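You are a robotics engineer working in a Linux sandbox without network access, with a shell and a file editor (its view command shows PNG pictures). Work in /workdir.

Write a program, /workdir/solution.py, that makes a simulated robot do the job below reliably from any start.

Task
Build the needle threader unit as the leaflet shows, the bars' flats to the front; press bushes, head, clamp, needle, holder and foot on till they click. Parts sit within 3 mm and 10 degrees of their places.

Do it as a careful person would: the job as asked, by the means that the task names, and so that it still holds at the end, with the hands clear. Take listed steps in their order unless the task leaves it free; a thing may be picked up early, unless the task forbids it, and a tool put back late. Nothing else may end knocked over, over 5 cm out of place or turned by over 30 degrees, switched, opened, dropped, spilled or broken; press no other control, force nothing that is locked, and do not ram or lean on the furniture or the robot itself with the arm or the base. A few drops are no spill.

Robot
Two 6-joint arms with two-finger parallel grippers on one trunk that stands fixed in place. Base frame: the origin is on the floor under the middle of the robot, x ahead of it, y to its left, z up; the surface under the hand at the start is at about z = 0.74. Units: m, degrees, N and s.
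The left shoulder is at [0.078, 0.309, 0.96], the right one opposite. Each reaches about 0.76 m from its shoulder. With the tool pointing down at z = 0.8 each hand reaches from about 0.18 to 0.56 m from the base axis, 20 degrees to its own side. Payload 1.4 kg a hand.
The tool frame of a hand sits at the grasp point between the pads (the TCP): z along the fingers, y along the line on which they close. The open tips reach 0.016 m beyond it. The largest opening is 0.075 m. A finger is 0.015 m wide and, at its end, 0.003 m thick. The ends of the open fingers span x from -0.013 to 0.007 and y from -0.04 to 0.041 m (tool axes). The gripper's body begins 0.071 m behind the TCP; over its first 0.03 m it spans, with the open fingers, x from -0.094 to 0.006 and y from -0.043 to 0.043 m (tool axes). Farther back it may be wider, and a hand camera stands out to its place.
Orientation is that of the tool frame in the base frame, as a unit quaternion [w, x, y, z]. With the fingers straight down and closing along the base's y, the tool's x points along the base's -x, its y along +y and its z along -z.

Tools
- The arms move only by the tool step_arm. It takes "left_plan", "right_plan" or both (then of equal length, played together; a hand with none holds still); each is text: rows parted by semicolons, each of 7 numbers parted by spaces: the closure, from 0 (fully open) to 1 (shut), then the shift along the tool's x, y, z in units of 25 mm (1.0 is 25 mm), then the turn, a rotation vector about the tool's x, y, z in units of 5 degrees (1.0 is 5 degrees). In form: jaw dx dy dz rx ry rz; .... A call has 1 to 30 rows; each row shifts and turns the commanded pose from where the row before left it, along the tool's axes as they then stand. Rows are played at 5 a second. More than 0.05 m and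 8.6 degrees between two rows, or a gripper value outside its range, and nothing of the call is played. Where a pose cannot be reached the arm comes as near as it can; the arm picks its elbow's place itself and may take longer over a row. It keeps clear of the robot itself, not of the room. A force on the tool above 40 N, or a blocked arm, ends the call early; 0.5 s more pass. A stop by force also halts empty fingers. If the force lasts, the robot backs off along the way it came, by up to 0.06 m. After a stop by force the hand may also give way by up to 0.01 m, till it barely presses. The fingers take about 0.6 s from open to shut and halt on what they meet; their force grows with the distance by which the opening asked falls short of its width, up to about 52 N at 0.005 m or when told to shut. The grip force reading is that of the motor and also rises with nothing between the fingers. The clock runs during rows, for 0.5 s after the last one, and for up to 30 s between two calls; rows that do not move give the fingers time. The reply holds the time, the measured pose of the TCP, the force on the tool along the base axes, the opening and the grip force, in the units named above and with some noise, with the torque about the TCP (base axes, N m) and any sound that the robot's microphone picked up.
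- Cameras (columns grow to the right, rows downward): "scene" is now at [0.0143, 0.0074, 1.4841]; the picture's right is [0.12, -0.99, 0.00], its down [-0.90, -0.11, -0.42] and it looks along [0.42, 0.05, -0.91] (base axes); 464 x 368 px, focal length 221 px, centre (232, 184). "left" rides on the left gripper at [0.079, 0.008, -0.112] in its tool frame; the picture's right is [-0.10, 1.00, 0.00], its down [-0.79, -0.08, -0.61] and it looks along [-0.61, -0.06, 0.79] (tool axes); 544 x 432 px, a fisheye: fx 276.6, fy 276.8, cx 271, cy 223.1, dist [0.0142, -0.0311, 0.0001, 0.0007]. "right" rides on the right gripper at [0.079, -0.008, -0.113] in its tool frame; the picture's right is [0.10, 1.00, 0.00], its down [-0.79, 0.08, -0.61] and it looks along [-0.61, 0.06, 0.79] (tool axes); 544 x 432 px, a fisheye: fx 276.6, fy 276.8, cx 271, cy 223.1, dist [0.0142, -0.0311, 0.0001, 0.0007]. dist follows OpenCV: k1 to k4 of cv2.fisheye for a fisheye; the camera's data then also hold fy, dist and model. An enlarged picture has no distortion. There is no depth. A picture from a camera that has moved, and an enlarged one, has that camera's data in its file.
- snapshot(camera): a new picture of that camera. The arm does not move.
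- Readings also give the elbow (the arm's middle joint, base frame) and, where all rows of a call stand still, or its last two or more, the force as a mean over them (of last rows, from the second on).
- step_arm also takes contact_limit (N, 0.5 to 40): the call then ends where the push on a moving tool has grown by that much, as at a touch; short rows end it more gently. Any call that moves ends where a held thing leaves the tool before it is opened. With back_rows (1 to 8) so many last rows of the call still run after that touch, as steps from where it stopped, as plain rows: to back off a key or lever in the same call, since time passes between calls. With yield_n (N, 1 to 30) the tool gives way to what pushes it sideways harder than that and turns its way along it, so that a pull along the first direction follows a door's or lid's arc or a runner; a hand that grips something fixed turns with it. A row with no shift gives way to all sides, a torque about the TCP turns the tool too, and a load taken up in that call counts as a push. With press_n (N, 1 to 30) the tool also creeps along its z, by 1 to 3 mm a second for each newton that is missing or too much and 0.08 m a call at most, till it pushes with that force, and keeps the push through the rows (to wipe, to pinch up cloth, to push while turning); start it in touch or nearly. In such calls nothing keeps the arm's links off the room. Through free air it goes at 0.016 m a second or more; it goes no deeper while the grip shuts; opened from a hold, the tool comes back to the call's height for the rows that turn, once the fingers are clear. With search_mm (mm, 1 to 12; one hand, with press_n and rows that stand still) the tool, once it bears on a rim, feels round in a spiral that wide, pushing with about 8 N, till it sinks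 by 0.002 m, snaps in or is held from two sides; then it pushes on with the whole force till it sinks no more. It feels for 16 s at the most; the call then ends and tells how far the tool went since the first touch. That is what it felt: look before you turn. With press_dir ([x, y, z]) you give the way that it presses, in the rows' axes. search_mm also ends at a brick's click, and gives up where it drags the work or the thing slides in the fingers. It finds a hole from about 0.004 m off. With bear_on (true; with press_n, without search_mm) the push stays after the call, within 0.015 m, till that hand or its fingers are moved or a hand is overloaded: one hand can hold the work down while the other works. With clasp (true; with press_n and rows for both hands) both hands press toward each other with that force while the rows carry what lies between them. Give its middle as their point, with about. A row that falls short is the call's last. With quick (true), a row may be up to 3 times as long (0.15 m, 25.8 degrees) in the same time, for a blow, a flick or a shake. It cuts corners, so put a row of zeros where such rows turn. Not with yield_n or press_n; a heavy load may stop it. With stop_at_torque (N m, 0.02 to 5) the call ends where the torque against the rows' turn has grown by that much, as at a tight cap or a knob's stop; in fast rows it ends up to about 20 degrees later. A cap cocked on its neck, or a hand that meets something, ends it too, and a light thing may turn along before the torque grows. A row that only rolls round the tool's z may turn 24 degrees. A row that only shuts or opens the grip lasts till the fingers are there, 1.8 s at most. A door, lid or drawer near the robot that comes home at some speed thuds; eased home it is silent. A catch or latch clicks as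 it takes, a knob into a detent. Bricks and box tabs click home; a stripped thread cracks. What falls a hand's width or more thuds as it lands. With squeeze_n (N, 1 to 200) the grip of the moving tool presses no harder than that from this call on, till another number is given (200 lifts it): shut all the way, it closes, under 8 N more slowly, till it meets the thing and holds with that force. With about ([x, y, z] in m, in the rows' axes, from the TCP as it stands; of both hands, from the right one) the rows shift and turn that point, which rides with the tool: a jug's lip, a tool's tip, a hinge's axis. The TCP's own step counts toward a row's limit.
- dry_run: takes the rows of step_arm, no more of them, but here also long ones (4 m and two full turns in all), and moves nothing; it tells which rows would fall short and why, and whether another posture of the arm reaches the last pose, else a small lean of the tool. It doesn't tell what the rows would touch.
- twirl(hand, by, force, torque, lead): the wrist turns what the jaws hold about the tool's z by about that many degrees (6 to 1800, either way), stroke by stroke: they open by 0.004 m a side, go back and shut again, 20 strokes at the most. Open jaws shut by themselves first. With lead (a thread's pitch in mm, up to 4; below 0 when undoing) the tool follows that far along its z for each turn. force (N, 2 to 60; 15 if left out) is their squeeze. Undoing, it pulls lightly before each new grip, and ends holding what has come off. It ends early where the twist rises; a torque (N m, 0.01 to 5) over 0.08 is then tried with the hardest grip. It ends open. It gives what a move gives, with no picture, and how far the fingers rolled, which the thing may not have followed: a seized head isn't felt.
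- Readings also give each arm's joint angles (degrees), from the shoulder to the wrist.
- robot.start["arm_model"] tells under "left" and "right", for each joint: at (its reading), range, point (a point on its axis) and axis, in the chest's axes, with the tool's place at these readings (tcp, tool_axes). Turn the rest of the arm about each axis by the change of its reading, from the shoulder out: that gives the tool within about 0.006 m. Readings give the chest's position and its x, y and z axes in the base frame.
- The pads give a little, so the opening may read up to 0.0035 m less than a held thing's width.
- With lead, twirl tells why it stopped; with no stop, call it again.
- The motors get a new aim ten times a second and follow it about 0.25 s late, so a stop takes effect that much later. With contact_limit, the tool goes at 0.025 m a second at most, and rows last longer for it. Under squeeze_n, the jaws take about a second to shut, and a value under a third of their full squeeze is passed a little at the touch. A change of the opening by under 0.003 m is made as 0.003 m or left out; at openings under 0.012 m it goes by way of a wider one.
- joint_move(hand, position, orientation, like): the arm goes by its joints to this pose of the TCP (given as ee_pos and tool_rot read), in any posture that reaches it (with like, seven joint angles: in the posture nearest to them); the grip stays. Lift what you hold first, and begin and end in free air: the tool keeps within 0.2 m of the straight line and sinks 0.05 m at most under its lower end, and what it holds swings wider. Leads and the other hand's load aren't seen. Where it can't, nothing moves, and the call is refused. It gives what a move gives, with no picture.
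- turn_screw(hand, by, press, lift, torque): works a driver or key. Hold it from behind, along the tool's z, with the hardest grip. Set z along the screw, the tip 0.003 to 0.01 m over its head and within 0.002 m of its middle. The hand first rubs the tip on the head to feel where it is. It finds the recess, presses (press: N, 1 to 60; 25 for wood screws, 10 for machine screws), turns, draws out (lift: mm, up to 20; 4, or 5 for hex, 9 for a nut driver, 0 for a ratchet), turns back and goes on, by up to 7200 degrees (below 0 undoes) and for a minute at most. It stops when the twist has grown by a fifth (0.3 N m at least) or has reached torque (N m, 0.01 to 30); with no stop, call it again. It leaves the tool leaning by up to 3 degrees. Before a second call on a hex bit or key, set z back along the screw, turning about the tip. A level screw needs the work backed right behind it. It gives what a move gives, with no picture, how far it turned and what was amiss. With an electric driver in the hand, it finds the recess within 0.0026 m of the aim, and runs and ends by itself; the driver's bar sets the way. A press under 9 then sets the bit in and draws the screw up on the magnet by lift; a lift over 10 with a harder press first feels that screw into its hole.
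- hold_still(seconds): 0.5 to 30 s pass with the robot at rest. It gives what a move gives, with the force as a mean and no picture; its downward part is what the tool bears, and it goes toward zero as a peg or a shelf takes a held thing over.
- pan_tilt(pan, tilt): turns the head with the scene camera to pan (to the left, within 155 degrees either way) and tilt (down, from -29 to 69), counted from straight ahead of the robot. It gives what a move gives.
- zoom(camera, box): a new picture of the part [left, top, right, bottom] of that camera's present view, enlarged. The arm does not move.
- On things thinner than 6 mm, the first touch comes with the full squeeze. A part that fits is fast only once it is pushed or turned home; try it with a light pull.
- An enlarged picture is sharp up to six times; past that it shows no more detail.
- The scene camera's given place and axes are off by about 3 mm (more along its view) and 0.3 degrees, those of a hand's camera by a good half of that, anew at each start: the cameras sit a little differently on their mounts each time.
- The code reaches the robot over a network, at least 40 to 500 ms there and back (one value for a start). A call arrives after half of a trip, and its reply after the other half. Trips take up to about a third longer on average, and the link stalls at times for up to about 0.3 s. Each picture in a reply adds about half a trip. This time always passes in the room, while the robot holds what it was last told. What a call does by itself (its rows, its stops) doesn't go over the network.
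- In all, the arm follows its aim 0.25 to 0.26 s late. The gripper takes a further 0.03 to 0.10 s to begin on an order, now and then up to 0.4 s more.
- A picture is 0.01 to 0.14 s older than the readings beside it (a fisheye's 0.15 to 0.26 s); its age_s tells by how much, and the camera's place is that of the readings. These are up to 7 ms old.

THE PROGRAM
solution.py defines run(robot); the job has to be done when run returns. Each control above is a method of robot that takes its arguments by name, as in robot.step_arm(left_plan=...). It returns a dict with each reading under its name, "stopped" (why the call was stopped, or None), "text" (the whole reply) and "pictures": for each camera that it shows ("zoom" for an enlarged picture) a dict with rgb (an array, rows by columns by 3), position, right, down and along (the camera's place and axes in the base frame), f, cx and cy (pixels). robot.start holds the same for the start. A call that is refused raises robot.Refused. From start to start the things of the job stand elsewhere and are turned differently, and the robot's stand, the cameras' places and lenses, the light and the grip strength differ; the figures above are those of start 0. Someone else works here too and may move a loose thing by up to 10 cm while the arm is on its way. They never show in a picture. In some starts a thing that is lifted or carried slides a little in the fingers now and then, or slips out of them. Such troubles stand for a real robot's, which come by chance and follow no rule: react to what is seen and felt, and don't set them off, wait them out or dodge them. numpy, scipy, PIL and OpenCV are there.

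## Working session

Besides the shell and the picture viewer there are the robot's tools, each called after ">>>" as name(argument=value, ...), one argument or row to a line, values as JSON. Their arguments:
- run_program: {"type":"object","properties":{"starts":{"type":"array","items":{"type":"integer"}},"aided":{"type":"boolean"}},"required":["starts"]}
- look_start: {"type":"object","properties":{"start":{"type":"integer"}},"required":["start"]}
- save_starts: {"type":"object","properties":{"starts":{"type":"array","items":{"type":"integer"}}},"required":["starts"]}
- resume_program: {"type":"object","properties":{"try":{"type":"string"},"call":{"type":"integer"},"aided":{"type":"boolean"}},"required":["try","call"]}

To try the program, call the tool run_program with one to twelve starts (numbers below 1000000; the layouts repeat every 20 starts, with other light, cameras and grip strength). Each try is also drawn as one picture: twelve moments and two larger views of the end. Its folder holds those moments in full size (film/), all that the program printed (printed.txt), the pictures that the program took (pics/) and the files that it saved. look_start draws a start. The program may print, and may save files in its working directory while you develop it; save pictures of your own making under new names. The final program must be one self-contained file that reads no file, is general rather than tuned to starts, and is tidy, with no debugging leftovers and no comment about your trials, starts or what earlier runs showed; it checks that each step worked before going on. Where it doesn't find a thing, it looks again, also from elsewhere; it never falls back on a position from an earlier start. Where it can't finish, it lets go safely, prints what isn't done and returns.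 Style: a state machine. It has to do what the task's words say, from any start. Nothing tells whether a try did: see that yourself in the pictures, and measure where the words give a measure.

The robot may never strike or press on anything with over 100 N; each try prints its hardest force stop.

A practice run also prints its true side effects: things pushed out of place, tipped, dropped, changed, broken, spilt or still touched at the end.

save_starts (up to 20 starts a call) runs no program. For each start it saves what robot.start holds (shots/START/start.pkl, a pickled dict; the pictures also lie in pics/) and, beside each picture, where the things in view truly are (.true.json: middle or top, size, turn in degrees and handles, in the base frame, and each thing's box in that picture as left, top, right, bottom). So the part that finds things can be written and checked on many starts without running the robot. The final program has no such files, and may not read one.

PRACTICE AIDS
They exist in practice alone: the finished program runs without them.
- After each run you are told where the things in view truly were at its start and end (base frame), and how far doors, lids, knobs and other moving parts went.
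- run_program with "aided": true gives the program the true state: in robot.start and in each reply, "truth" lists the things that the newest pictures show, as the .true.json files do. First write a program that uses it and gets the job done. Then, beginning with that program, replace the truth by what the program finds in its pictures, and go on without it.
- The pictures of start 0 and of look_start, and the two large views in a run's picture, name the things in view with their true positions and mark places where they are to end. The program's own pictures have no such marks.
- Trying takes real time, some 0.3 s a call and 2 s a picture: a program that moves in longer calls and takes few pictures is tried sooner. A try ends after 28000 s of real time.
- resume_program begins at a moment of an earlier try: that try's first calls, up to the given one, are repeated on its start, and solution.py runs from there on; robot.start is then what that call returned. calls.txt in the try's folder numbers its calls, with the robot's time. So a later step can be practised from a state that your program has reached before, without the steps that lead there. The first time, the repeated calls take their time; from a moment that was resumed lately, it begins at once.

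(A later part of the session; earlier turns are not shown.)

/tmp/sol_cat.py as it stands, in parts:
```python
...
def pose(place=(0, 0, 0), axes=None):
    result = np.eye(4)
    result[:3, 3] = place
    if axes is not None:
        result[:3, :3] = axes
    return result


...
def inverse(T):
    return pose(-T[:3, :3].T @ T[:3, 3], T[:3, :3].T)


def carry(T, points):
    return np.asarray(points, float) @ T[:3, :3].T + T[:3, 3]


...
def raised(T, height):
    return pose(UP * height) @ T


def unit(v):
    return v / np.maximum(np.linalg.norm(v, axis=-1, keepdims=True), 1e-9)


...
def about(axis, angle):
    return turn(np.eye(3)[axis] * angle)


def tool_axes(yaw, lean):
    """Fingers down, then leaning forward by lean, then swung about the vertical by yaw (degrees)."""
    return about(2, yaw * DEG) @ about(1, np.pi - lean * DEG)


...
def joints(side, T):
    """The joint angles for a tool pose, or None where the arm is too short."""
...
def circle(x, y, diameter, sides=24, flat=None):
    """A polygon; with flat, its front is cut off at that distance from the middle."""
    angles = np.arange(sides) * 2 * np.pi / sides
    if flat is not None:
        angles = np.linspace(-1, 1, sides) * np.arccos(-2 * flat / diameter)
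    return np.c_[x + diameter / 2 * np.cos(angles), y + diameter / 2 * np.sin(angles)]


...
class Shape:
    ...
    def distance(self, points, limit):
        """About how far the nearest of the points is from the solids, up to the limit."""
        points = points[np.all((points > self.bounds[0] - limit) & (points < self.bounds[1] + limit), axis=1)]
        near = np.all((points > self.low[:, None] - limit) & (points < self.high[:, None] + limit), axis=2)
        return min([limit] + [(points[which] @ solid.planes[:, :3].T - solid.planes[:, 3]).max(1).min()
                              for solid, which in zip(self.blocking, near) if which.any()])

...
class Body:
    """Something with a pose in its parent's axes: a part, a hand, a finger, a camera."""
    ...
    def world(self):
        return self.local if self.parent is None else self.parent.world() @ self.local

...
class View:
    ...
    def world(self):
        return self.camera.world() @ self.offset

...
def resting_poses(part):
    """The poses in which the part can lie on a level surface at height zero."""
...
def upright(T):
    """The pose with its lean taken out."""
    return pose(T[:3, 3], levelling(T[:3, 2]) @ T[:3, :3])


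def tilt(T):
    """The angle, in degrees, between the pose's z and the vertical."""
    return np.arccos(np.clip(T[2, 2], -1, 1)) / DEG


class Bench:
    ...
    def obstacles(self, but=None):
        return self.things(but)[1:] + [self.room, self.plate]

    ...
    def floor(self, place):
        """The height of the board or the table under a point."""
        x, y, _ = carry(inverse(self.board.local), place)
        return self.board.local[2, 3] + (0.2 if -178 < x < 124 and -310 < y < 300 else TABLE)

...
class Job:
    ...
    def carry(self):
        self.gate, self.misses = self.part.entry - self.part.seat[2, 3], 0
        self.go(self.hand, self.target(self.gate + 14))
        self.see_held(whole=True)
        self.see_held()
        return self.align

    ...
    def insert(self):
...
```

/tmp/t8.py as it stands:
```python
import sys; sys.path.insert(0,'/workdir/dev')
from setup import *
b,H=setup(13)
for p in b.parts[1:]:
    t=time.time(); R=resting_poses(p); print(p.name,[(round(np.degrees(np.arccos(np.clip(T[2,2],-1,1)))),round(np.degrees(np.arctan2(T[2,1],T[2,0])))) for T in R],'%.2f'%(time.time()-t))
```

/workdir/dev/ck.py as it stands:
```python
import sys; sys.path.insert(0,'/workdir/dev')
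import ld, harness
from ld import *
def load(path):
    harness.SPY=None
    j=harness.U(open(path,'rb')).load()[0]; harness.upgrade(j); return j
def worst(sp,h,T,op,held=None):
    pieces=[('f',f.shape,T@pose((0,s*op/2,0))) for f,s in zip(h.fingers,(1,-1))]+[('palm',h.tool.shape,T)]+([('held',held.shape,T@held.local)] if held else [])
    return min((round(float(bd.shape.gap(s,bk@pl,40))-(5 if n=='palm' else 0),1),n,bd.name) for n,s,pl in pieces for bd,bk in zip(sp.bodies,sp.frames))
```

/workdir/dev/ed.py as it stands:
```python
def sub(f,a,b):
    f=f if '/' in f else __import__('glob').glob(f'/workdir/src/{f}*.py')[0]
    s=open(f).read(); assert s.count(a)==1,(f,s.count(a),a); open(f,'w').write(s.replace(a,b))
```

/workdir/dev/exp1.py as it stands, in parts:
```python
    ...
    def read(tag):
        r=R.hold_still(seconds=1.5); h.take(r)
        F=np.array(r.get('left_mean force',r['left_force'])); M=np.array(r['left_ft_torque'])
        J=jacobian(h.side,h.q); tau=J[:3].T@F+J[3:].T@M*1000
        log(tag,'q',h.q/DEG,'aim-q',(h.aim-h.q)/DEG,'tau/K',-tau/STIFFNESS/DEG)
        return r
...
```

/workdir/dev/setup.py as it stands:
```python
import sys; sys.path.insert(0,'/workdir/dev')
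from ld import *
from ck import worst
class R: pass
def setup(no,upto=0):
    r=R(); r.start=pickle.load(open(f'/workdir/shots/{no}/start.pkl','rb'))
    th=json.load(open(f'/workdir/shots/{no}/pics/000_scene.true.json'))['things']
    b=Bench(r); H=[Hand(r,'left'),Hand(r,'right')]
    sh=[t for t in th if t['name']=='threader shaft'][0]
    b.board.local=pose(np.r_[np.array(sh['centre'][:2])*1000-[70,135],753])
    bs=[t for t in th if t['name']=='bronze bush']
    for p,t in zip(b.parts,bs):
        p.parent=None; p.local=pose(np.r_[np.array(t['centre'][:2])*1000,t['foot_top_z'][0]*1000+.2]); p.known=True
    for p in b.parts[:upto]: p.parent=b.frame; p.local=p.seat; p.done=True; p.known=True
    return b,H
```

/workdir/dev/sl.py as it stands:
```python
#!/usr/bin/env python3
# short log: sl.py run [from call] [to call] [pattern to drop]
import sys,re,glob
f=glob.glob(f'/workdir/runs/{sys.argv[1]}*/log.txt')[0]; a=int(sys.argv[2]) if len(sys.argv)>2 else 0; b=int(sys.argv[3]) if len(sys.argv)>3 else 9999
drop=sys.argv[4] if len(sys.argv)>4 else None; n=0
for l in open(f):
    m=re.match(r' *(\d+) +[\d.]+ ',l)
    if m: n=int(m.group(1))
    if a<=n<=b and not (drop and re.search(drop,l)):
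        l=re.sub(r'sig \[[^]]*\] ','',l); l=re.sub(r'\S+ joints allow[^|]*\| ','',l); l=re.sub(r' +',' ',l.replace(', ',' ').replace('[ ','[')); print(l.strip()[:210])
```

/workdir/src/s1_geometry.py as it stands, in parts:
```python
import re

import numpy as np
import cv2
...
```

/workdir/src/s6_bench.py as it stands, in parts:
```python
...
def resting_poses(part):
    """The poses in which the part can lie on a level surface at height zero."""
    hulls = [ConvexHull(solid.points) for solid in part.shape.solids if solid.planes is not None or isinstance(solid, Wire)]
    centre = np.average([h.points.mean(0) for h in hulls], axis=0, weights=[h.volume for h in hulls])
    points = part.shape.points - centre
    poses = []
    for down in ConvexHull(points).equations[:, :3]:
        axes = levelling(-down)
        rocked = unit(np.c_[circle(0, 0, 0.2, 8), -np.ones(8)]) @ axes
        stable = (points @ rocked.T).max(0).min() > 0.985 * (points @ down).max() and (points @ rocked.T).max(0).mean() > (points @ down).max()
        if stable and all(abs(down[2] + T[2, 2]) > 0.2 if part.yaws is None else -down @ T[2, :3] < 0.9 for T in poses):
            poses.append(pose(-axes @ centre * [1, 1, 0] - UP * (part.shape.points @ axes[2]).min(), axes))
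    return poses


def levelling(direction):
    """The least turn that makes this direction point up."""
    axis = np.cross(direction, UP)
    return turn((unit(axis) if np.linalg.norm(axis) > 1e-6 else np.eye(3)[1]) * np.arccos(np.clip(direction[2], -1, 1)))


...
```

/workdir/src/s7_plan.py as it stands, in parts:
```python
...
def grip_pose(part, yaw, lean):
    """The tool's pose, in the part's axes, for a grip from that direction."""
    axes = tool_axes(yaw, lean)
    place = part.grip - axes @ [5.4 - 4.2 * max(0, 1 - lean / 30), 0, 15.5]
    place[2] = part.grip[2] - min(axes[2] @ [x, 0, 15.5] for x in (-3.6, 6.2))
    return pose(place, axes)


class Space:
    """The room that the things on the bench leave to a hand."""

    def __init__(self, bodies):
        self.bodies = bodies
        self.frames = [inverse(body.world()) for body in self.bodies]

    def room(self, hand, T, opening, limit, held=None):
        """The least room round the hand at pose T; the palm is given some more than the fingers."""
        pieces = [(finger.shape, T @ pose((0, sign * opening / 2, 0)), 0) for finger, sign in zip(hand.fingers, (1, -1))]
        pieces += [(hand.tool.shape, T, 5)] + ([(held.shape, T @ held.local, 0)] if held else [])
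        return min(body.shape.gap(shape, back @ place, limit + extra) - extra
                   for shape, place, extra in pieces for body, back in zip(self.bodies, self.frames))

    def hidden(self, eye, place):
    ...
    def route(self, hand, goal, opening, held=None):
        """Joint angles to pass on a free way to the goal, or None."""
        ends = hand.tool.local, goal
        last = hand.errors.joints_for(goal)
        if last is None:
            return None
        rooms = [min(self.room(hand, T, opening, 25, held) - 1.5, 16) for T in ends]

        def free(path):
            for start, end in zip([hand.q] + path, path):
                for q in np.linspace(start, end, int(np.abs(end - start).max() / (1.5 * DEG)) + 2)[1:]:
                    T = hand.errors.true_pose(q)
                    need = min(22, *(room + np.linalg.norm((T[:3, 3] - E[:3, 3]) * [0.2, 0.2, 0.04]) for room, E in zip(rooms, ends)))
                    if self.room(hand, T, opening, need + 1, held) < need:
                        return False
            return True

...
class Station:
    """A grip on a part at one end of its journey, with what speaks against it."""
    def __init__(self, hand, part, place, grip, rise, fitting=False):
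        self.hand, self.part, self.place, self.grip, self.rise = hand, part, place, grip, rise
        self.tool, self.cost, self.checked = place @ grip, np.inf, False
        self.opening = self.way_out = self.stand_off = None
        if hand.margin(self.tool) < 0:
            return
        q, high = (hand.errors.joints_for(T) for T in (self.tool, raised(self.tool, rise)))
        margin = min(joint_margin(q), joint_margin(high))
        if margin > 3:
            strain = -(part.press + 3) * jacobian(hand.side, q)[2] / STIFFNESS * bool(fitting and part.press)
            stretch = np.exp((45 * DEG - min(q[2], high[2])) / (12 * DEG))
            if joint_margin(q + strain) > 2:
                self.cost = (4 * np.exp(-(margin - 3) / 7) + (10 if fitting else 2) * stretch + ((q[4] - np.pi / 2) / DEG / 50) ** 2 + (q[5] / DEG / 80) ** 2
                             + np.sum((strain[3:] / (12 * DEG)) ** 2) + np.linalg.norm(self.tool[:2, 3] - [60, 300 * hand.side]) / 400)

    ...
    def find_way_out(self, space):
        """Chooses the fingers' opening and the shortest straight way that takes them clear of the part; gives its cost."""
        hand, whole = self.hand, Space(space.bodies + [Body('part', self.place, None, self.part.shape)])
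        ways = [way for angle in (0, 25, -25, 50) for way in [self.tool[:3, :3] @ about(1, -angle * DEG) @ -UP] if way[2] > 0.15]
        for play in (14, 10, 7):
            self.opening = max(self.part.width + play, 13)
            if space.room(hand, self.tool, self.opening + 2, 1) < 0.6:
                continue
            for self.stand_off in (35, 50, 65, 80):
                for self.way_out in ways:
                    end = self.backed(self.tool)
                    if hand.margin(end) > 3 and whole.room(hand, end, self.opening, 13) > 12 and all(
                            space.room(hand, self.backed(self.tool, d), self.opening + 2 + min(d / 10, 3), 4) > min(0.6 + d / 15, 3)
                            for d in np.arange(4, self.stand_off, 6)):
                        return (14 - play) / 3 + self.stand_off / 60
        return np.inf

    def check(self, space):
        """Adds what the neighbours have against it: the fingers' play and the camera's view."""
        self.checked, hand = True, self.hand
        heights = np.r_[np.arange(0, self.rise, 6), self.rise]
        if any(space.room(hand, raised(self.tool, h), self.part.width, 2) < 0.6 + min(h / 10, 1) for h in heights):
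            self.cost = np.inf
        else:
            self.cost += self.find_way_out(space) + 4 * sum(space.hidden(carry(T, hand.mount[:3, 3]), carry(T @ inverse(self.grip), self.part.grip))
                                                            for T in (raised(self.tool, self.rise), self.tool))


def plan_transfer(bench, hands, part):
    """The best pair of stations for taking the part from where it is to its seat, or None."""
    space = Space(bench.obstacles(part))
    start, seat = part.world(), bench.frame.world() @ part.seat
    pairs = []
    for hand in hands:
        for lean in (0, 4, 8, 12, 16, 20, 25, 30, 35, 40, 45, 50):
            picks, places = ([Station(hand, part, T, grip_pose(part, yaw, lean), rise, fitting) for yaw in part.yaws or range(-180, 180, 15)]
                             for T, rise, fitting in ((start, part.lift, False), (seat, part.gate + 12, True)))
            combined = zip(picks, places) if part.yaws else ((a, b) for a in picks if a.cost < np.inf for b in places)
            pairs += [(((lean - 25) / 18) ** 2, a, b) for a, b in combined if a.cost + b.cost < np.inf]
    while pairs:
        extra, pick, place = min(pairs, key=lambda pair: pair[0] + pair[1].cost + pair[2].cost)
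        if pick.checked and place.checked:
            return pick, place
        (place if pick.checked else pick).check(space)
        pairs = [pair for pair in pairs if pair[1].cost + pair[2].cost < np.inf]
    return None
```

```bash
cd /workdir; cat > /tmp/e4.py <<'E'
import sys,re; sys.path.insert(0,'/workdir/dev')
from ed import sub
sub('s6','''circle(0, 0, 0.2, 8), -np.ones(8)]) @ axes
        stable = (points @ rocked.T).max(0).min() > 0.985 * (points @ down).max() and (points @ rocked.T).max(0).mean() > (points @ down).max()
''','''circle(0, 0, 0.28, 16), -np.ones(16)]) @ axes
        stable = (points @ rocked.T).max(0).min() > (points @ down).max() - 0.005
''')
s=open('/workdir/src/s7_plan.py').read()
a=s.index('def plan_transfer')
s=s[:a]+'''def cheapest(pairs, space):
    """Yields the possible pairs of stations, given as (extra cost, pick, place), the best first."""
    while pairs := [pair for pair in pairs if pair[1].cost + pair[2].cost < np.inf]:
        best = _, pick, place = min(pairs, key=lambda pair: pair[0] + pair[1].cost + pair[2].cost)
        if pick.checked and place.checked:
            pairs.remove(best)
            yield pick, place
        else:
            (place if pick.checked else pick).check(space)


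def plan_transfer(bench, hands, part, space, start):
    """The best pair of stations for taking the upright part from start to its seat, or None."""
    seat, pairs = bench.frame.world() @ part.seat, []
    for hand in hands:
        for lean in (0, 4, 8, 12, 16, 20, 25, 30, 35, 40, 45, 50):
            picks = [Station(hand, part, start, grip_pose(part, yaw, lean), part.lift) for yaw in part.yaws or space.yaws]
            places = [Station(hand, part, seat, grip_pose(part, yaw, lean), part.gate + 12, True) for yaw in part.yaws or range(-180, 180, 15)]
            combined = zip(picks, places) if part.yaws else ((a, b) for a in picks if a.cost < np.inf for b in places)
            pairs += [(((lean - 25) / 18) ** 2, a, b) for a, b in combined]
    return next(cheapest(pairs, space), None)


def loose_grips(part, start, floor, yaws):
    """Grips on a part in any resting pose: the fingers close along the floor and across the part's axis."""
    if tilt(start) < 15:
        return [grip_pose(part, yaw, lean) for yaw in part.yaws or yaws for lean in (0, 10, 20, 30, 40)]
    heading = np.arctan2(start[1, 2], start[0, 2]) / DEG
    grips = []
    for yaw in yaws if tilt(start) > 165 else (heading, heading + 180):
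        for lean in range(-32, 46, 7):
            axes = tool_axes(yaw, lean)
            tool = pose(carry(start, part.grip + 2.4 * UP) - axes @ [1.3, 0, 11], axes)
            lowest = carry(tool, [(-3.6, 0, 15.5), (6.2, 0, 15.5)])[:, 2].min()
            grips.append(inverse(start) @ raised(tool, max(floor + 2 - lowest, 0)))
    return grips


def landing_cost(part, grip, lean):
    """What speaks against letting go of the part with the hand leaning so: it should come to stand, or else to lie."""
    angle = tilt(pose(axes=tool_axes(0, lean)) @ inverse(grip))
    return angle / 5 if angle < 16 else 12 + abs(angle - 78) / 8 if 45 < angle < 120 else np.inf


def plan_relay(bench, hands, part, space, start):
    """The best pair of stations for setting the part down on the board, more upright or handier than it is, or None."""
    spots = [place for x in range(-160, 101, 25) for y in range(-280, 281, 25) for place in [carry(bench.board.local, (x, y, 0.2))]
             if space.clear(place + 6 * UP, 15 + np.ptp(part.shape.points[:, :2], axis=0).max() / 2) and np.linalg.norm(place - start[:3, 3]) > 20]
    picks = []
    for grip in loose_grips(part, start, bench.floor(start[:3, 3]), space.yaws):
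        leans = sorted((lean for lean in range(-32, 46, 2) if landing_cost(part, grip, lean) < np.inf), key=lambda lean: landing_cost(part, grip, lean))
        picks += [(landing_cost(part, grip, leans[0]), pick, pick) for hand in hands if leans for pick in [Station(hand, part, start, grip, part.lift)]]
    for pick, _ in islice(cheapest(picks, space), 8):
        hand, grip, pairs = pick.hand, pick.grip, []
        handy = np.array([330, 150 * hand.side, BOARD_HEIGHT])
        for spot in sorted(spots, key=lambda spot: np.linalg.norm(spot - handy))[:45:3]:
            bearing = np.arctan2(spot[1] - 300 * hand.side, spot[0] - 60) / DEG
            for yaw in (0, bearing, bearing - 50, bearing + 50):
                for lean in sorted(range(-32, 46, 4), key=lambda lean: landing_cost(part, grip, lean))[:4]:
                    place = pose(spot, tool_axes(yaw, lean) @ grip[:3, :3].T)
                    place = raised(place, spot[2] - carry(place, part.shape.points)[:, 2].min())
                    pairs.append((landing_cost(part, grip, lean) + np.linalg.norm(spot - handy) / 100, pick, Station(hand, part, place, grip, 20)))
        for _, place in islice(cheapest(pairs, space), 4):
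            if tilt(start) > 15 or plan_transfer(bench, hands, part, space, upright(place.place)):
                return pick, place
    return None


def plan_move(bench, hands, part):
    """The stations for the part's next move: to its seat if that can be, and with room to spare if that can be."""
    start = part.world()
    for space in Space(bench.obstacles(part)), Space(bench.obstacles(part), tight=True):
        stations = tilt(start) < 15 and plan_transfer(bench, hands, part, space, start) or plan_relay(bench, hands, part, space, start)
        if stations:
            return stations
    return None
'''
s=s.replace('''    """The room that the things on the bench leave to a hand."""

    def __init__(self, bodies):
        self.bodies = bodies
        self.frames = [inverse(body.world()) for body in self.bodies]
''','''    """The room that the things on the bench leave to a hand; where it is tight, less is spared and more grips are tried."""

    def __init__(self, bodies, tight=False):
        self.bodies, self.tight = bodies, tight
        self.frames = [inverse(body.world()) for body in self.bodies]
        self.yaws = range(-180, 180, 4 if tight else 15)

    def clear(self, place, radius):
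        return all(body.shape.distance(carry(back, [place]), radius) >= radius for body, back in zip(self.bodies, self.frames) if body.name != 'room')
''')
s=s.replace("[(hand.tool.shape, T, 5)]","[(hand.tool.shape, T, 1.5 if self.tight else 9)]")
s=s.replace("Space(space.bodies + [Body('part', self.place, None, self.part.shape)])","Space(space.bodies + [Body('part', self.place, None, self.part.shape)], space.tight)")
s=s.replace("self.hand, self.part, self.place, self.grip, self.rise = hand, part, place, grip, rise","self.hand, self.part, self.place, self.grip, self.rise, self.fitting = hand, part, place, grip, rise, fitting")
open('/workdir/src/s7_plan.py','w').write(s)
sub('s1','import re\n','import re\nfrom itertools import islice\n')
E
python3 /tmp/e4.py; python3 /tmp/t8.py | head -1; cat > /tmp/t9.py <<'E'
import sys; sys.path.insert(0,'/workdir/dev')
from setup import *
f=lambda T:(round(np.degrees(np.arctan2(-T[0,1],T[1,1]))),round(np.degrees(np.arctan2(np.cross(T[:3,1],UP)@T[:3,2],-T[2,2]))))
def show(b,H,p):
    for k in range(4):
        t=time.time(); pl=plan_move(b,H,p)
        if not pl: print('NONE',end=' '); break
        a,c=pl; print(a.hand.name[0],f(a.tool),f(c.tool),'seat' if c.fitting else ('tilt %.0f at'%tilt(c.place),(c.place[:2,3]-b.board.local[:2,3]).round()),'c%.0f %.0fs'%(a.cost+c.cost,time.time()-t),end=' ; ')
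        if c.fitting: break
        p.parent=None
        if tilt(c.place)<20: p.local=upright(c.place)
        else:
            R=[T for T in resting_poses(p) if abs(tilt(T)-75)<5][0]
            p.local=pose((*c.place[:2,3],753.2),about(2,np.arctan2(c.place[1,2],c.place[0,2])-np.arctan2(R[1,2],R[0,2])))@R
    print()
if sys.argv[1]=='a':
    b,H=setup(13,15); show(b,H,b.parts[15])
    b,H=setup(18); show(b,H,b.parts[0])
    b,H=setup(13); p=b.parts[0]; p.local=pose((507,235,740))@[T for T in resting_poses(p) if tilt(T)>170][0]; show(b,H,p)
else:
    for yaw in range(0,360,45):
        b,H=setup(6); p=b.parts[1]; p.local=pose((534,333,740),about(2,yaw*DEG))@[T for T in resting_poses(p) if abs(tilt(T)-75)<5][0]
        print('head to',round(np.degrees(np.arctan2(p.local[1,2],p.local[0,2]))),end=': '); show(b,H,p)
E
python3 /tmp/t9.py a > /tmp/p1.txt 2>&1 & python3 /tmp/t9.py b > /tmp/p2.txt 2>&1; wait; cat /tmp/p1.txt /tmp/p2.txt
```

```text
front bush [(75, -158), (0, 0), (180, 180)] 0.02
r (0, 0) (34, 0) ('tilt 0 at', array([ -35., -230.])) c3 1s ; l (34, 16) (0, 16) seat c8 1s ; 
NONE 
l (-60, 45) (-94, -32) ('tilt 103 at', array([-110.,   20.])) c4 2s ; l (-94, 38) (-85, -32) ('tilt 5 at', array([-110.,   70.])) c4 1s ; l (-62, 12) (-30, 12) seat c3 3s ; 
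head to 23: l (23, 31) (-38, 28) ('tilt 78 at', array([-85.,  -5.])) c5 1s ; l (-38, 24) (-21, 20) ('tilt 79 at', array([-85.,  95.])) c3 2s ; l (-21, 17) (-40, 12) ('tilt 80 at', array([-135.,   20.])) c3 2s ; r (140, 38) (0, -32) ('tilt 5 at', array([-135., -280.])) c6 1s ; 
head to 68: NONE 
head to 112: NONE 
head to 158: NONE 
head to -158: NONE 
head to -113: NONE 
head to -68: NONE 
head to -23: l (-23, 31) (-38, 28) ('tilt 78 at', array([-85.,  -5.])) c5 1s ; l (-38, 24) (-21, 20) ('tilt 79 at', array([-85.,  95.])) c3 2s ; l (-21, 17) (-40, 12) ('tilt 80 at', array([-135.,   20.])) c3 2s ; r (140, 38) (0, -32) ('tilt 5 at', array([-135., -280.])) c6 1s ; 
```

```bash
cd /workdir; python3 - <<'E'
import json
for no in (6,13,15):
    print([t for t in json.load(open(f'shots/{no}/pics/000_scene.true.json'))['things'] if t['name']=='bronze bush'])
E
cat > /tmp/t10.py <<'E'
import sys; sys.path.insert(0,'/workdir/dev')
from setup import *
b,H=setup(6); p=b.parts[1]; R=[T for T in resting_poses(p) if abs(tilt(T)-75)<5][0]
p.local=pose((315,200,753.2),about(2,-21*DEG-np.arctan2(R[1,2],R[0,2])))@R; sp=Space(b.obstacles(p)); h=H[0]
for g in loose_grips(p,p.local,753.2,[])[:6]:
    s=Station(h,p,p.local,g,18); c=s.cost
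    if c<np.inf: s.check(sp)
    print((joints(1,s.tool)/DEG).round(),c,s.cost,worst(sp,h,s.tool,25),min(landing_cost(p,g,l) for l in range(-32,46,2)))
b,H=setup(18); p=b.parts[0]; sp=Space(b.obstacles(p),True)
for h in H:
  for lean in (20,30,40,45,50):
    res=[]
    for yaw in range(-60,61,4):
        s=Station(h,p,p.local,grip_pose(p,yaw,lean),18)
        if s.cost<np.inf: res.append((worst(sp,h,s.tool,25),yaw,round(s.cost)))
    print(h.name,lean,sorted(res)[-2:])
E
python3 /tmp/t10.py
```

```text
[{'name': 'bronze bush', 'centre': [0.37, -0.024, 0.761], 'size': [0.016, 0.016, 0.017], 'yaw': -160.0, 'tilt': 0, 'foot_top_z': [0.753, 0.77]}, {'name': 'bronze bush', 'centre': [0.534, 0.333, 0.747], 'size': [0.016, 0.016, 0.017], 'yaw': 63.0, 'tilt': 75, 'foot_top_z': [0.735, 0.76]}]
[{'name': 'bronze bush', 'centre': [0.507, 0.235, 0.748], 'size': [0.016, 0.016, 0.017], 'yaw': -145.0, 'tilt': 180, 'foot_top_z': [0.74, 0.757]}, {'name': 'bronze bush', 'centre': [0.409, 0.003, 0.761], 'size': [0.016, 0.016, 0.017], 'yaw': -22.0, 'tilt': 0, 'foot_top_z': [0.753, 0.77]}]
[{'name': 'bronze bush', 'centre': [0.486, -0.071, 0.748], 'size': [0.016, 0.016, 0.017], 'yaw': 15.0, 'tilt': 0, 'foot_top_z': [0.74, 0.757]}, {'name': 'bronze bush', 'centre': [0.367, -0.095, 0.761], 'size': [0.016, 0.016, 0.017], 'yaw': 57.0, 'tilt': 0, 'foot_top_z': [0.753, 0.77]}]
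[-21.  58.  81.  72.  90.  -0.] 1.7284980986164196 inf (-29.3, 'palm', 'frame') 0.1138086999399417
[-21.  51.  91.  63.  90.  -0.] 1.017833700035365 inf (-22.5, 'palm', 'frame') 1.1138086999396657
[-21.  44.  99.  54.  90.  -0.] 0.8036077293954945 inf (-22.9, 'palm', 'frame') 2.5138086999396556
[-21.  38. 108.  45.  90.  -0.] 0.7348526496226805 inf (-21.6, 'palm', 'frame') 12.053869562537718
[-21.  32. 116.  36.  90.  -0.] 0.710269245412849 inf (-19.6, 'palm', 'frame') 12.071130437462283
[-21.  26. 124.  27.  90.  -0.] 0.7021919341321552 inf (-8.5, 'palm', 'frame') 12.053869562537718
left 20 []
left 30 [((-4.8, 'palm', 'frame'), -16, 4), ((-4.6, 'palm', 'needle bar'), -8, 5)]
left 40 [((-5.5, 'palm', 'needle bar'), 0, 2), ((-4.9, 'palm', 'needle bar'), -4, 2)]
left 45 [((-5.4, 'palm', 'needle bar'), 0, 2), ((-4.3, 'palm', 'needle bar'), -4, 2)]
left 50 [((-4.5, 'palm', 'needle bar'), 0, 2), ((-3.3, 'palm', 'frame'), -4, 2)]
right 20 []
right 30 []
right 40 [((-5.5, 'palm', 'needle bar'), 0, 4), ((-4.9, 'palm', 'needle bar'), -4, 4)]
right 45 [((-5.4, 'palm', 'needle bar'), 0, 2), ((-4.3, 'palm', 'needle bar'), -4, 3)]
right 50 [((-4.5, 'palm', 'needle bar'), 0, 2), ((-3.3, 'palm', 'frame'), -4, 2)]
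```

```bash
cd /workdir; cat > /tmp/e5.py <<'E'
import sys,re; sys.path.insert(0,'/workdir/dev')
from ed import sub
sub('s7',"1.5 if self.tight else 9","-2 if self.tight else 9")
sub('s7',"(room + np.linalg.norm((T[:3, 3] - E[:3, 3]) * [0.2, 0.2, 0.04]) for room, E in zip(rooms, ends))","(room + np.linalg.norm((T[:3, 3] - E[:3, 3]) * widening) for room, E in zip(rooms, ends))")
sub('s7',"""        rooms = [min(self.room(hand, T, opening, 25, held) - 1.5, 16) for T in ends]
""","""        rooms = [min(self.room(hand, T, opening, 25, held) - 1.5, 16) for T in ends]
        widening = [0.05, 0.05, 0] if self.tight else [0.2, 0.2, 0.04]
""")
sub('s7',"""        self.opening = self.way_out = self.stand_off = None
""","""        self.width = self.opening = self.way_out = self.stand_off = None
""")
sub('s7',"self.opening = max(self.part.width + play, 13)","self.opening = max(self.width + play, 13)")
sub('s7',"""        heights = np.r_[np.arange(0, self.rise, 6), self.rise]
        if any(space.room(hand, raised(self.tool, h), self.part.width, 2)""","""        self.width = self.part.width if abs(self.grip[2, 1]) < 0.5 else np.ptp(self.part.shape.points @ self.grip[:3, 1])
        heights = np.r_[np.arange(0, self.rise, 6), self.rise]
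        if any(space.room(hand, raised(self.tool, h), self.width, 2)""")
s=open('/workdir/src/s7_plan.py').read()
a=s.index('def loose_grips'); b=s.index('def plan_move')
s=s[:a]+'''def loose_grips(part, start, floor, yaws):
    """Grips, in the part's axes, on a part in any resting pose; the fingers close along the floor."""
    if tilt(start) < 15:
        return [grip_pose(part, yaw, lean) for yaw in part.yaws or yaws for lean in (0, 10, 20, 30, 40, 50)]
    heading = np.arctan2(start[1, 2], start[0, 2]) / DEG
    grips = []
    for yaw in yaws if tilt(start) > 165 else heading + np.arange(0, 360, 90):
        for lean in range(-32, 46, 7):
            axes = tool_axes(yaw, lean)
            tool = pose(carry(start, part.grip + 2.4 * UP * abs(start[2, 2]) - start[:3, 2] @ axes[:, 1] ** 2 * 0) - axes @ [1.3, 0, 11], axes)
            lowest = carry(tool, [(-3.6, 0, 15.5), (6.2, 0, 15.5)])[:, 2].min()
            grips.append(inverse(start) @ raised(tool, max(floor + 2 - lowest, 0)))
    return grips


def landing_cost(grip, lean):
    """What speaks against letting go of a part with the hand leaning so: it should come to stand, or else to lie."""
    angle = tilt(tool_axes(0, lean) @ grip[:3, :3].T)
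    return angle / 5 if angle < 16 else LYING + abs(angle - 78) / 8 if 45 < angle < 120 else np.inf


def relay_picks(bench, hands, part, space, start, limit=np.inf):
    """Yields the stations for picking up a part that is to be set down again, the most promising first."""
    grips = [(min(landing_cost(grip, lean) for lean in LANDING_LEANS), grip) for grip in loose_grips(part, start, bench.floor(start[:3, 3]), space.yaws)]
    picks = [(cost, pick, pick) for cost, grip in grips if cost < limit for hand in hands for pick in [Station(hand, part, start, grip, part.lift)]]
    return (pick for pick, _ in cheapest(picks, space))


def plan_relay(bench, hands, part, space, start):
    """The best pair of stations for setting the part down on the board, more upright or handier than it is, or None."""
    radius = 15 + np.ptp(part.shape.points[:, :2], axis=0).max() / 2
    spots = [spot for spot in carry(bench.board.local, np.mgrid[-155:101:25, -275:276:25, 0:1].reshape(3, -1).T + 0.2 * UP) if space.clear(spot + 6 * UP, radius)]
    for pick in islice(relay_picks(bench, hands, part, space, start), 6):
        hand, grip, pairs = pick.hand, pick.grip, []
        handy = np.array([330, 150 * hand.side, BOARD_HEIGHT])
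        for spot in sorted(spots, key=lambda spot: np.linalg.norm(spot - handy))[:60:4]:
            bearing = np.arctan2(spot[1] - 300 * hand.side, spot[0] - 60) / DEG
            for yaw in bearing + np.array([0, -50, 50, -95, 95]):
                for lean in sorted(LANDING_LEANS, key=lambda lean: landing_cost(grip, lean))[:4]:
                    place = pose(spot, tool_axes(yaw, lean) @ grip[:3, :3].T)
                    place = raised(place, spot[2] - carry(place, part.shape.points)[:, 2].min())
                    pairs.append((landing_cost(grip, lean) + np.linalg.norm(spot - handy) / 100, pick, Station(hand, part, place, grip, 20)))
        tried = []
        for _, place in cheapest(pairs, space):
            rest = settled(part, place.place)
            if all(np.abs(rest - other)[:3, 3].max() > 30 or rest[:3, 2] @ other[:3, 2] < 0.9 for other in tried):
                if plan_transfer(bench, hands, part, space, rest) if tilt(rest) < 15 else any(relay_picks(bench, hands, part, space, rest, LYING)):
                    return pick, place
                tried.append(rest)
            if len(tried) > 4:
                break
    return None


'''.replace(" * abs(start[2, 2]) - start[:3, 2] @ axes[:, 1] ** 2 * 0","")+s[b:]
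s=s.replace('''routes


''','''routes

LANDING_LEANS = range(-32, 46, 4)
LYING = 12      # the cost of leaving a part lying

''',1)
s=s.replace('''            tool = pose(carry(start, part.grip + 2.4 * UP) - axes @ [1.3, 0, 11], axes)
''','''            middle = part.grip + 2.4 * UP if abs(start[:3, 2] @ axes[:, 1]) < 0.5 else sum(part.shape.bounds) / 2
            tool = pose(carry(start, middle) - axes @ [1.3, 0, 11], axes)
''')
open('/workdir/src/s7_plan.py','w').write(s)
sub('s6','''def levelling(direction):''','''def settled(part, T):
    """The pose in which the part comes to rest when it is let go at T, touching a level surface."""
    up = min((rest[2, :3] for rest in resting_poses(part)), key=lambda up: abs(tilt(T) - np.arccos(up[2].clip(-1, 1)) / DEG) if part.yaws is None else -up @ T[2, :3])
    if part.yaws is None:
        up = np.r_[unit(T[2, :2]) * np.linalg.norm(up[:2]), up[2]]
    rest = pose(T[:3, 3], levelling(T[:3, :3] @ up) @ T[:3, :3])
    return raised(rest, carry(T, part.shape.points)[:, 2].min() - carry(rest, part.shape.points)[:, 2].min())


def levelling(direction):''')
s=open('/tmp/t9.py').read()
a=s.index('        if tilt(c.place)<20'); b=s.index('    print()\n')
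open('/tmp/t9.py','w').write(s[:a]+'        p.local=settled(p,c.place)\n'+s[b:])
E
python3 /tmp/e5.py; python3 /tmp/t9.py a > /tmp/p1.txt 2>&1 & python3 /tmp/t9.py b > /tmp/p2.txt 2>&1; wait; cat /tmp/p1.txt /tmp/p2.txt | sed 's/array//g; s/  */ /g'
```

```text
r (0, 0) (35, 0) ('tilt 0 at', ([ -30., -225.])) c3 1s ; l (35, 20) (0, 20) seat c8 1s ; 
l (-8, 35) (0, 35) seat c7 3s ; 
l (-60, 45) (-97, -32) ('tilt 103 at', ([-105., 0.])) c4 2s ; l (-97, 38) (-52, -32) ('tilt 5 at', ([-155., 25.])) c4 4s ; l (-7, 0) (-30, 0) seat c12 3s ; 
head to 23: l (23, 31) (-90, 28) ('tilt 78 at', ([-105., 0.])) c5 3s ; r (90, 38) (-14, -32) ('tilt 5 at', ([-130., -250.])) c4 3s ; l (-66, 20) (-30, 20) seat c4 2s ; 
head to 68: NONE 
head to 112: NONE 
head to 158: NONE 
head to -158: NONE 
head to -113: NONE 
head to -68: NONE 
head to -23: l (-23, 31) (-90, 28) ('tilt 78 at', ([-105., 0.])) c5 3s ; r (90, 38) (-14, -32) ('tilt 5 at', ([-130., -250.])) c4 3s ; l (-66, 20) (-30, 20) seat c4 2s ; 
```

```bash
cd /workdir; cat > /tmp/e6.py <<'E'
import sys,re; sys.path.insert(0,'/workdir/dev')
from ed import sub
s=open('/workdir/src/s7_plan.py').read()
a=s.index('def loose_grips'); b=s.index('def landing_cost')
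s=s[:a]+'''def loose_grips(part, start, floor, space):
    """Grips, in the part's axes, on a part in any resting pose; the fingers close along the floor."""
    if tilt(start) < 15:
        return [grip_pose(part, yaw, lean) for yaw in part.yaws or space.yaws for lean in (0, 10, 20, 30, 40, 50)]
    heading = np.arctan2(start[1, 2], start[0, 2]) / DEG
    grips = []
    for yaw in range(-180, 180, 15) if tilt(start) > 165 else heading + np.arange(0, 360, 90):
        for lean, ahead, above in product(range(-32, 46, 7), *([(0, 3, 6), (2, 5)] if space.tight else [(0,), (2,)])):
            axes = tool_axes(yaw, lean)
            middle = part.grip + 2.4 * UP if abs(start[:3, 2] @ axes[:, 1]) < 0.5 else sum(part.shape.bounds) / 2
            tool = pose(carry(start, middle) - axes @ [1.3, 0, 11] + np.cross(axes[:, 1], UP) * ahead, axes)
            lowest = carry(tool, [(-3.6, 0, 15.5), (6.2, 0, 15.5)])[:, 2].min()
            grips.append((ahead + above, inverse(start) @ raised(tool, max(floor + above - lowest, 0))))
    return [grip for _, grip in sorted(grips, key=lambda grip: grip[0])]


'''+s[b:]
s=s.replace("bench.floor(start[:3, 3]), space.yaws)]","bench.floor(start[:3, 3]), space)]")
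s=s.replace('''            grips.append((ahead + above, inverse(start) @ raised(tool, max(floor + above - lowest, 0))))
    return [grip for _, grip in sorted(grips, key=lambda grip: grip[0])]''','''            grips.append((ahead + above, inverse(start) @ raised(tool, max(floor + above - lowest, 0))))
    return grips''').replace("return [grip_pose(part, yaw, lean) for yaw in part.yaws or space.yaws for lean in (0, 10, 20, 30, 40, 50)]","return [(0, grip_pose(part, yaw, lean)) for yaw in part.yaws or space.yaws for lean in (0, 10, 20, 30, 40, 50)]")
s=s.replace('''    """Grips, in the part's axes, on a part in any resting pose; the fingers close along the floor."""''','''    """Grips on a part in any resting pose, in its axes, each with how far it is off the middle; the fingers close along the floor."""''')
a=s.index('    grips = [(min(landing_cost'); b=s.index('    return (pick for pick')
s=s[:a]+'''    picks = []
    for off, grip in loose_grips(part, start, bench.floor(start[:3, 3]), space):
        cost = min(landing_cost(grip, lean) for lean in LANDING_LEANS)
        picks += [(cost + off / 2, pick, pick) for hand in hands if cost < limit for pick in [Station(hand, part, start, grip, part.lift)]]
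'''+s[b:]
open('/workdir/src/s7_plan.py','w').write(s)
sub('s1','import islice','import islice, product')
E
python3 /tmp/e6.py; timeout 500 python3 /tmp/t9.py b 2>&1 | sed 's/array//g; s/  */ /g'
```

```text
head to 23: l (23, 31) (-90, 28) ('tilt 78 at', ([-105., 0.])) c5 3s ; r (90, 38) (-14, -32) ('tilt 5 at', ([-130., -250.])) c4 3s ; l (-66, 20) (-30, 20) seat c4 2s ; 
head to 68: l (-22, 31) (-4, -8) ('tilt 78 at', ([-80., 175.])) c3 5s ; l (76, -32) (-16, 44) ('tilt 1 at', ([ -5., 100.])) c4 4s ; l (-28, 20) (-30, 20) seat c4 2s ; 
head to 112: l (23, 31) (66, -8) ('tilt 78 at', ([-80., 50.])) c4 5s ; l (-34, 24) (-40, 28) ('tilt 79 at', ([-80., -25.])) c3 2s ; l (-40, 31) (-86, -32) ('tilt 12 at', ([-105., 25.])) c4 4s ; l (-38, 16) (-30, 16) seat c3 3s ; 
head to 158: l (-22, 38) (-86, -32) ('tilt 5 at', ([-105., 25.])) c5 10s ; l (-33, 16) (-30, 16) seat c3 3s ; 
head to -158: l (23, 38) (-86, -32) ('tilt 5 at', ([-105., 25.])) c5 10s ; l (-33, 16) (-30, 16) seat c3 3s ; 
head to -113: l (-23, 31) (-79, 0) ('tilt 77 at', ([-80., 50.])) c4 4s ; l (-71, 24) (1, -12) ('tilt 78 at', ([-80., 200.])) c3 6s ; l (-80, -18) (-16, 44) ('tilt 13 at', ([ -5., 100.])) c4 3s ; l (-2, 20) (-30, 20) seat c4 2s ; 
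head to -68: l (22, 31) (-79, -4) ('tilt 77 at', ([-80., 50.])) c3 4s ; l (-70, 24) (1, -12) ('tilt 78 at', ([-80., 200.])) c3 5s ; l (-80, -18) (-16, 44) ('tilt 13 at', ([ -5., 100.])) c4 3s ; l (-21, 20) (-30, 20) seat c4 2s ; 
head to -23: l (-23, 31) (-90, 28) ('tilt 78 at', ([-105., 0.])) c5 3s ; r (90, 38) (-14, -32) ('tilt 5 at', ([-130., -250.])) c4 4s ; l (-66, 20) (-30, 20) seat c4 2s ; 
```

```bash
cd /workdir; for d in runs/028*; do python3 - $d <<'E'
import sys,re,numpy as np
t=open(sys.argv[1]+'/log.txt').read()
out=[]
for k in 'WZ':
    v=np.array([(float(a),int(b)) for a,b in re.findall(r'fit %s all ([-\d.]+)/(\d+)'%k,t)])
    o=np.argsort(v[:,0]); out.append(f'{k} med {np.median(v[:,0]):.2f} low '+' '.join('%.2f/%d'%tuple(v[i]) for i in o[:4]))
print(sys.argv[1][-3:],*out)
E
done; python3 dev/sl.py 028_start104 780 875 'nudge|MOVED|true|alt|slide|settle' | cut -c1-200 | head -40
```

```text
100 W med 0.55 low 0.49/2201 0.53/2091 0.53/2364 0.56/2050 Z med 0.59 low 0.31/455 0.32/460 0.33/542 0.35/546
101 W med 0.55 low 0.43/2020 0.44/2145 0.45/2008 0.46/1895 Z med 0.57 low 0.18/253 0.31/455 0.32/528 0.32/586
102 W med 0.56 low 0.49/820 0.49/818 0.50/816 0.51/819 Z med 0.54 low 0.31/579 0.34/457 0.34/578 0.37/454
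103 W med 0.60 low 0.57/2487 0.58/2195 0.58/2305 0.60/2093 Z med 0.54 low 0.30/459 0.30/522 0.32/593 0.36/464
104 W med 0.56 low 0.12/2103 0.27/1791 0.49/1310 0.50/1997 Z med 0.60 low 0.02/364 0.05/270 0.05/410 0.06/292
105 W med 0.52 low 0.47/2406 0.48/2404 0.50/2412 0.51/2381 Z med 0.62 low 0.31/579 0.34/453 0.34/548 0.37/458
107 W med 0.54 low 0.45/1530 0.50/2544 0.53/2599 0.53/2581 Z med 0.59 low 0.28/462 0.29/596 0.37/586 0.38/458
109 W med 0.55 low 0.53/2351 0.53/2339 0.53/2342 0.54/2142 Z med 0.55 low 0.29/550 0.31/457 0.32/583 0.36/458
110 W med 0.52 low 0.43/2023 0.44/1709 0.44/1260 0.45/1825 Z med 0.58 low 0.28/529 0.30/459 0.34/525 0.35/457
111 W med 0.58 low 0.49/2103 0.49/2270 0.54/1787 0.55/2121 Z med 0.62 low 0.29/599 0.32/454 0.34/533 0.35/459
# real 1538
780 1231.2 CARRY clamp gap 25.0 off [-57.8 -123.33 -115.83] tilt [0.48 -0.46] yaw -0.6
782 1238.0 fit W all 0.54/2290 part 0.19/125 left [0.4 -0.3 -0.5 0.1 0.1 0.0] clamp [0.0 -0.0 0.0 -0.1 0.1 -0.1] presser b [0.0 0.1 0.0] needle ba [-0.0 -0.0 -0.2] shaft [0.1 -0.2 -4.5]
783 1238.0 fit Z all 0.51/2267 part 0.77/180 left [0.1 -0.3 0.2 -0.0 0.0 0.0] clamp [0.7 0.0 -0.2 -0.4 -1.5 0.3] presser b [0.1 0.3 1.6] needle ba [-0.0 0.1 0.8] shaft [0.1 -0.3 -4.9]
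# real 1548
783 1238.0 ALIGN clamp gap 25.0 off [-1.55 -1.2 19.81] tilt [1.18 0.51] yaw 0.3 hold [-0.72 0.32 -2.88 0.24 0.88 -0.24]
791 1248.0 fit Z all 0.53/2234 part 0.79/176 left [-0.3 0.6 -0.1 -0.1 -0.0 -0.1] clamp [0.6 -0.0 -0.1 -0.6 -1.6 0.1] presser b [0.1 0.3 1.1] needle ba [0.0 0.1 0.7] shaft [0.1 -0.3 -4.8]
793 1250.8 ENGAGE clamp gap 25.0 off [0.23 -0.55 11.95] tilt [0.28 0.52] yaw -0.4
794 1252.2 push depth 7.1 xy [-0.4 -0.1] tilt [0.9 0.2] F [-3.5 1.8 0.9]
795 1253.5 push depth 7.1 xy [-0.1 0.1] tilt [0.9 0.2] F [-2.1 1. 3. ]
796 1254.9 push depth 6.7 xy [-0.2 -0. ] tilt [0.9 0.2] F [-3.5 1.9 2.1]
797 1258.1 wiggle 0.5 depth 6.7 -> 1.2 [-0.41 0.09 -5.62] F [-2.3 2.2 -0.3]
797 1258.1 INSERT clamp gap 25.0 off [-1.04 0.13 1.17] tilt [1.5 -0.34] yaw -0.6
# real 1577
798 1260.0 PRESS clamp gap 25.0 off [0.36 0.47 2.16] tilt [0.19 0.37] yaw 0.4
799 1261.2 push depth 0.9 xy [0.3 2.1] tilt [0.4 0.3] F [-0.33 -0.22 3.49]
800 1262.4 push depth 0.3 xy [-0.3 2.2] tilt [0.6 0.3] F [-1.24 0.35 7.07]
801 1263.6 push depth -0.7 xy [-1.5 1.9] tilt [0.9 0.3] F [-1.34 0.66 12.15]
802 1264.7 push depth -1.6 xy [-1.7 1.2] tilt [0.8 0.3] F [-0.29 -0.36 17.39]
803 1265.9 !! step_arm None heard: snap
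803 1265.9 push depth -4.8 xy [-2.5 1.9] tilt [1.4 0.1] F [-1.26 0.26 22.44]
804 1267.5 push depth 0.5 xy [-1.1 0.1] tilt [0.5 0.2] F [0.2 -0.3 1.6]
804 1267.5 RELEASE clamp gap 25.0 off [-1.22 -0.07 0.47] tilt [0.5 0.18] yaw 0.1
806 1272.0 CHECK clamp
807 1272.0 fit Z all 0.51/2132 part 0.71/175 left [0.1 0.3 0.6 -0.1 0.0 -0.1] clamp [-0.0 -0.0 0.3 0.2 0.6 0.8] presser b [0.1 0.1 0.6] needle ba [0.1 0.0 -0.2] shaft [0.0 -0.3 -4.9]
# real 1597
807 1272.0 CHOOSE clamp
# real 1597
807 1272.0 PLAN needle
807 1272.0 APPROACH needle left (-24 25) (-24 25) at [384. -32. 750.]
811 1281.2 fit W all 0.57/2191 part 0.63/31 left [-0.3 0.7 0.5 -0.1 0.0 0.2] presser b [-0.0 0.1 -0.0] needle ba [-0.1 -0.0 1.0] shaft [-0.0 0.2 -0.1]
812 1281.2 fit Z all 0.51/385 part 0.68/48 left [0.3 -0.1 0.0 0.0 -0.0 0.0]
812 1281.2 GRASP needle
816 1288.2 fit Z all 0.64/273 part 0.69/61 left [0.2 0.1 -0.0 -0.1 0.1 0.0]
819 1293.0 TROUBLE the fingers closed to 0.0 mm
# real 1615
819 1293.0 RECOVER needle
# real 1627
822 1298.4 PLAN needle
822 1298.4 APPROACH needle left (-24 25) (-24 25) at [384. -32. 750.]
```

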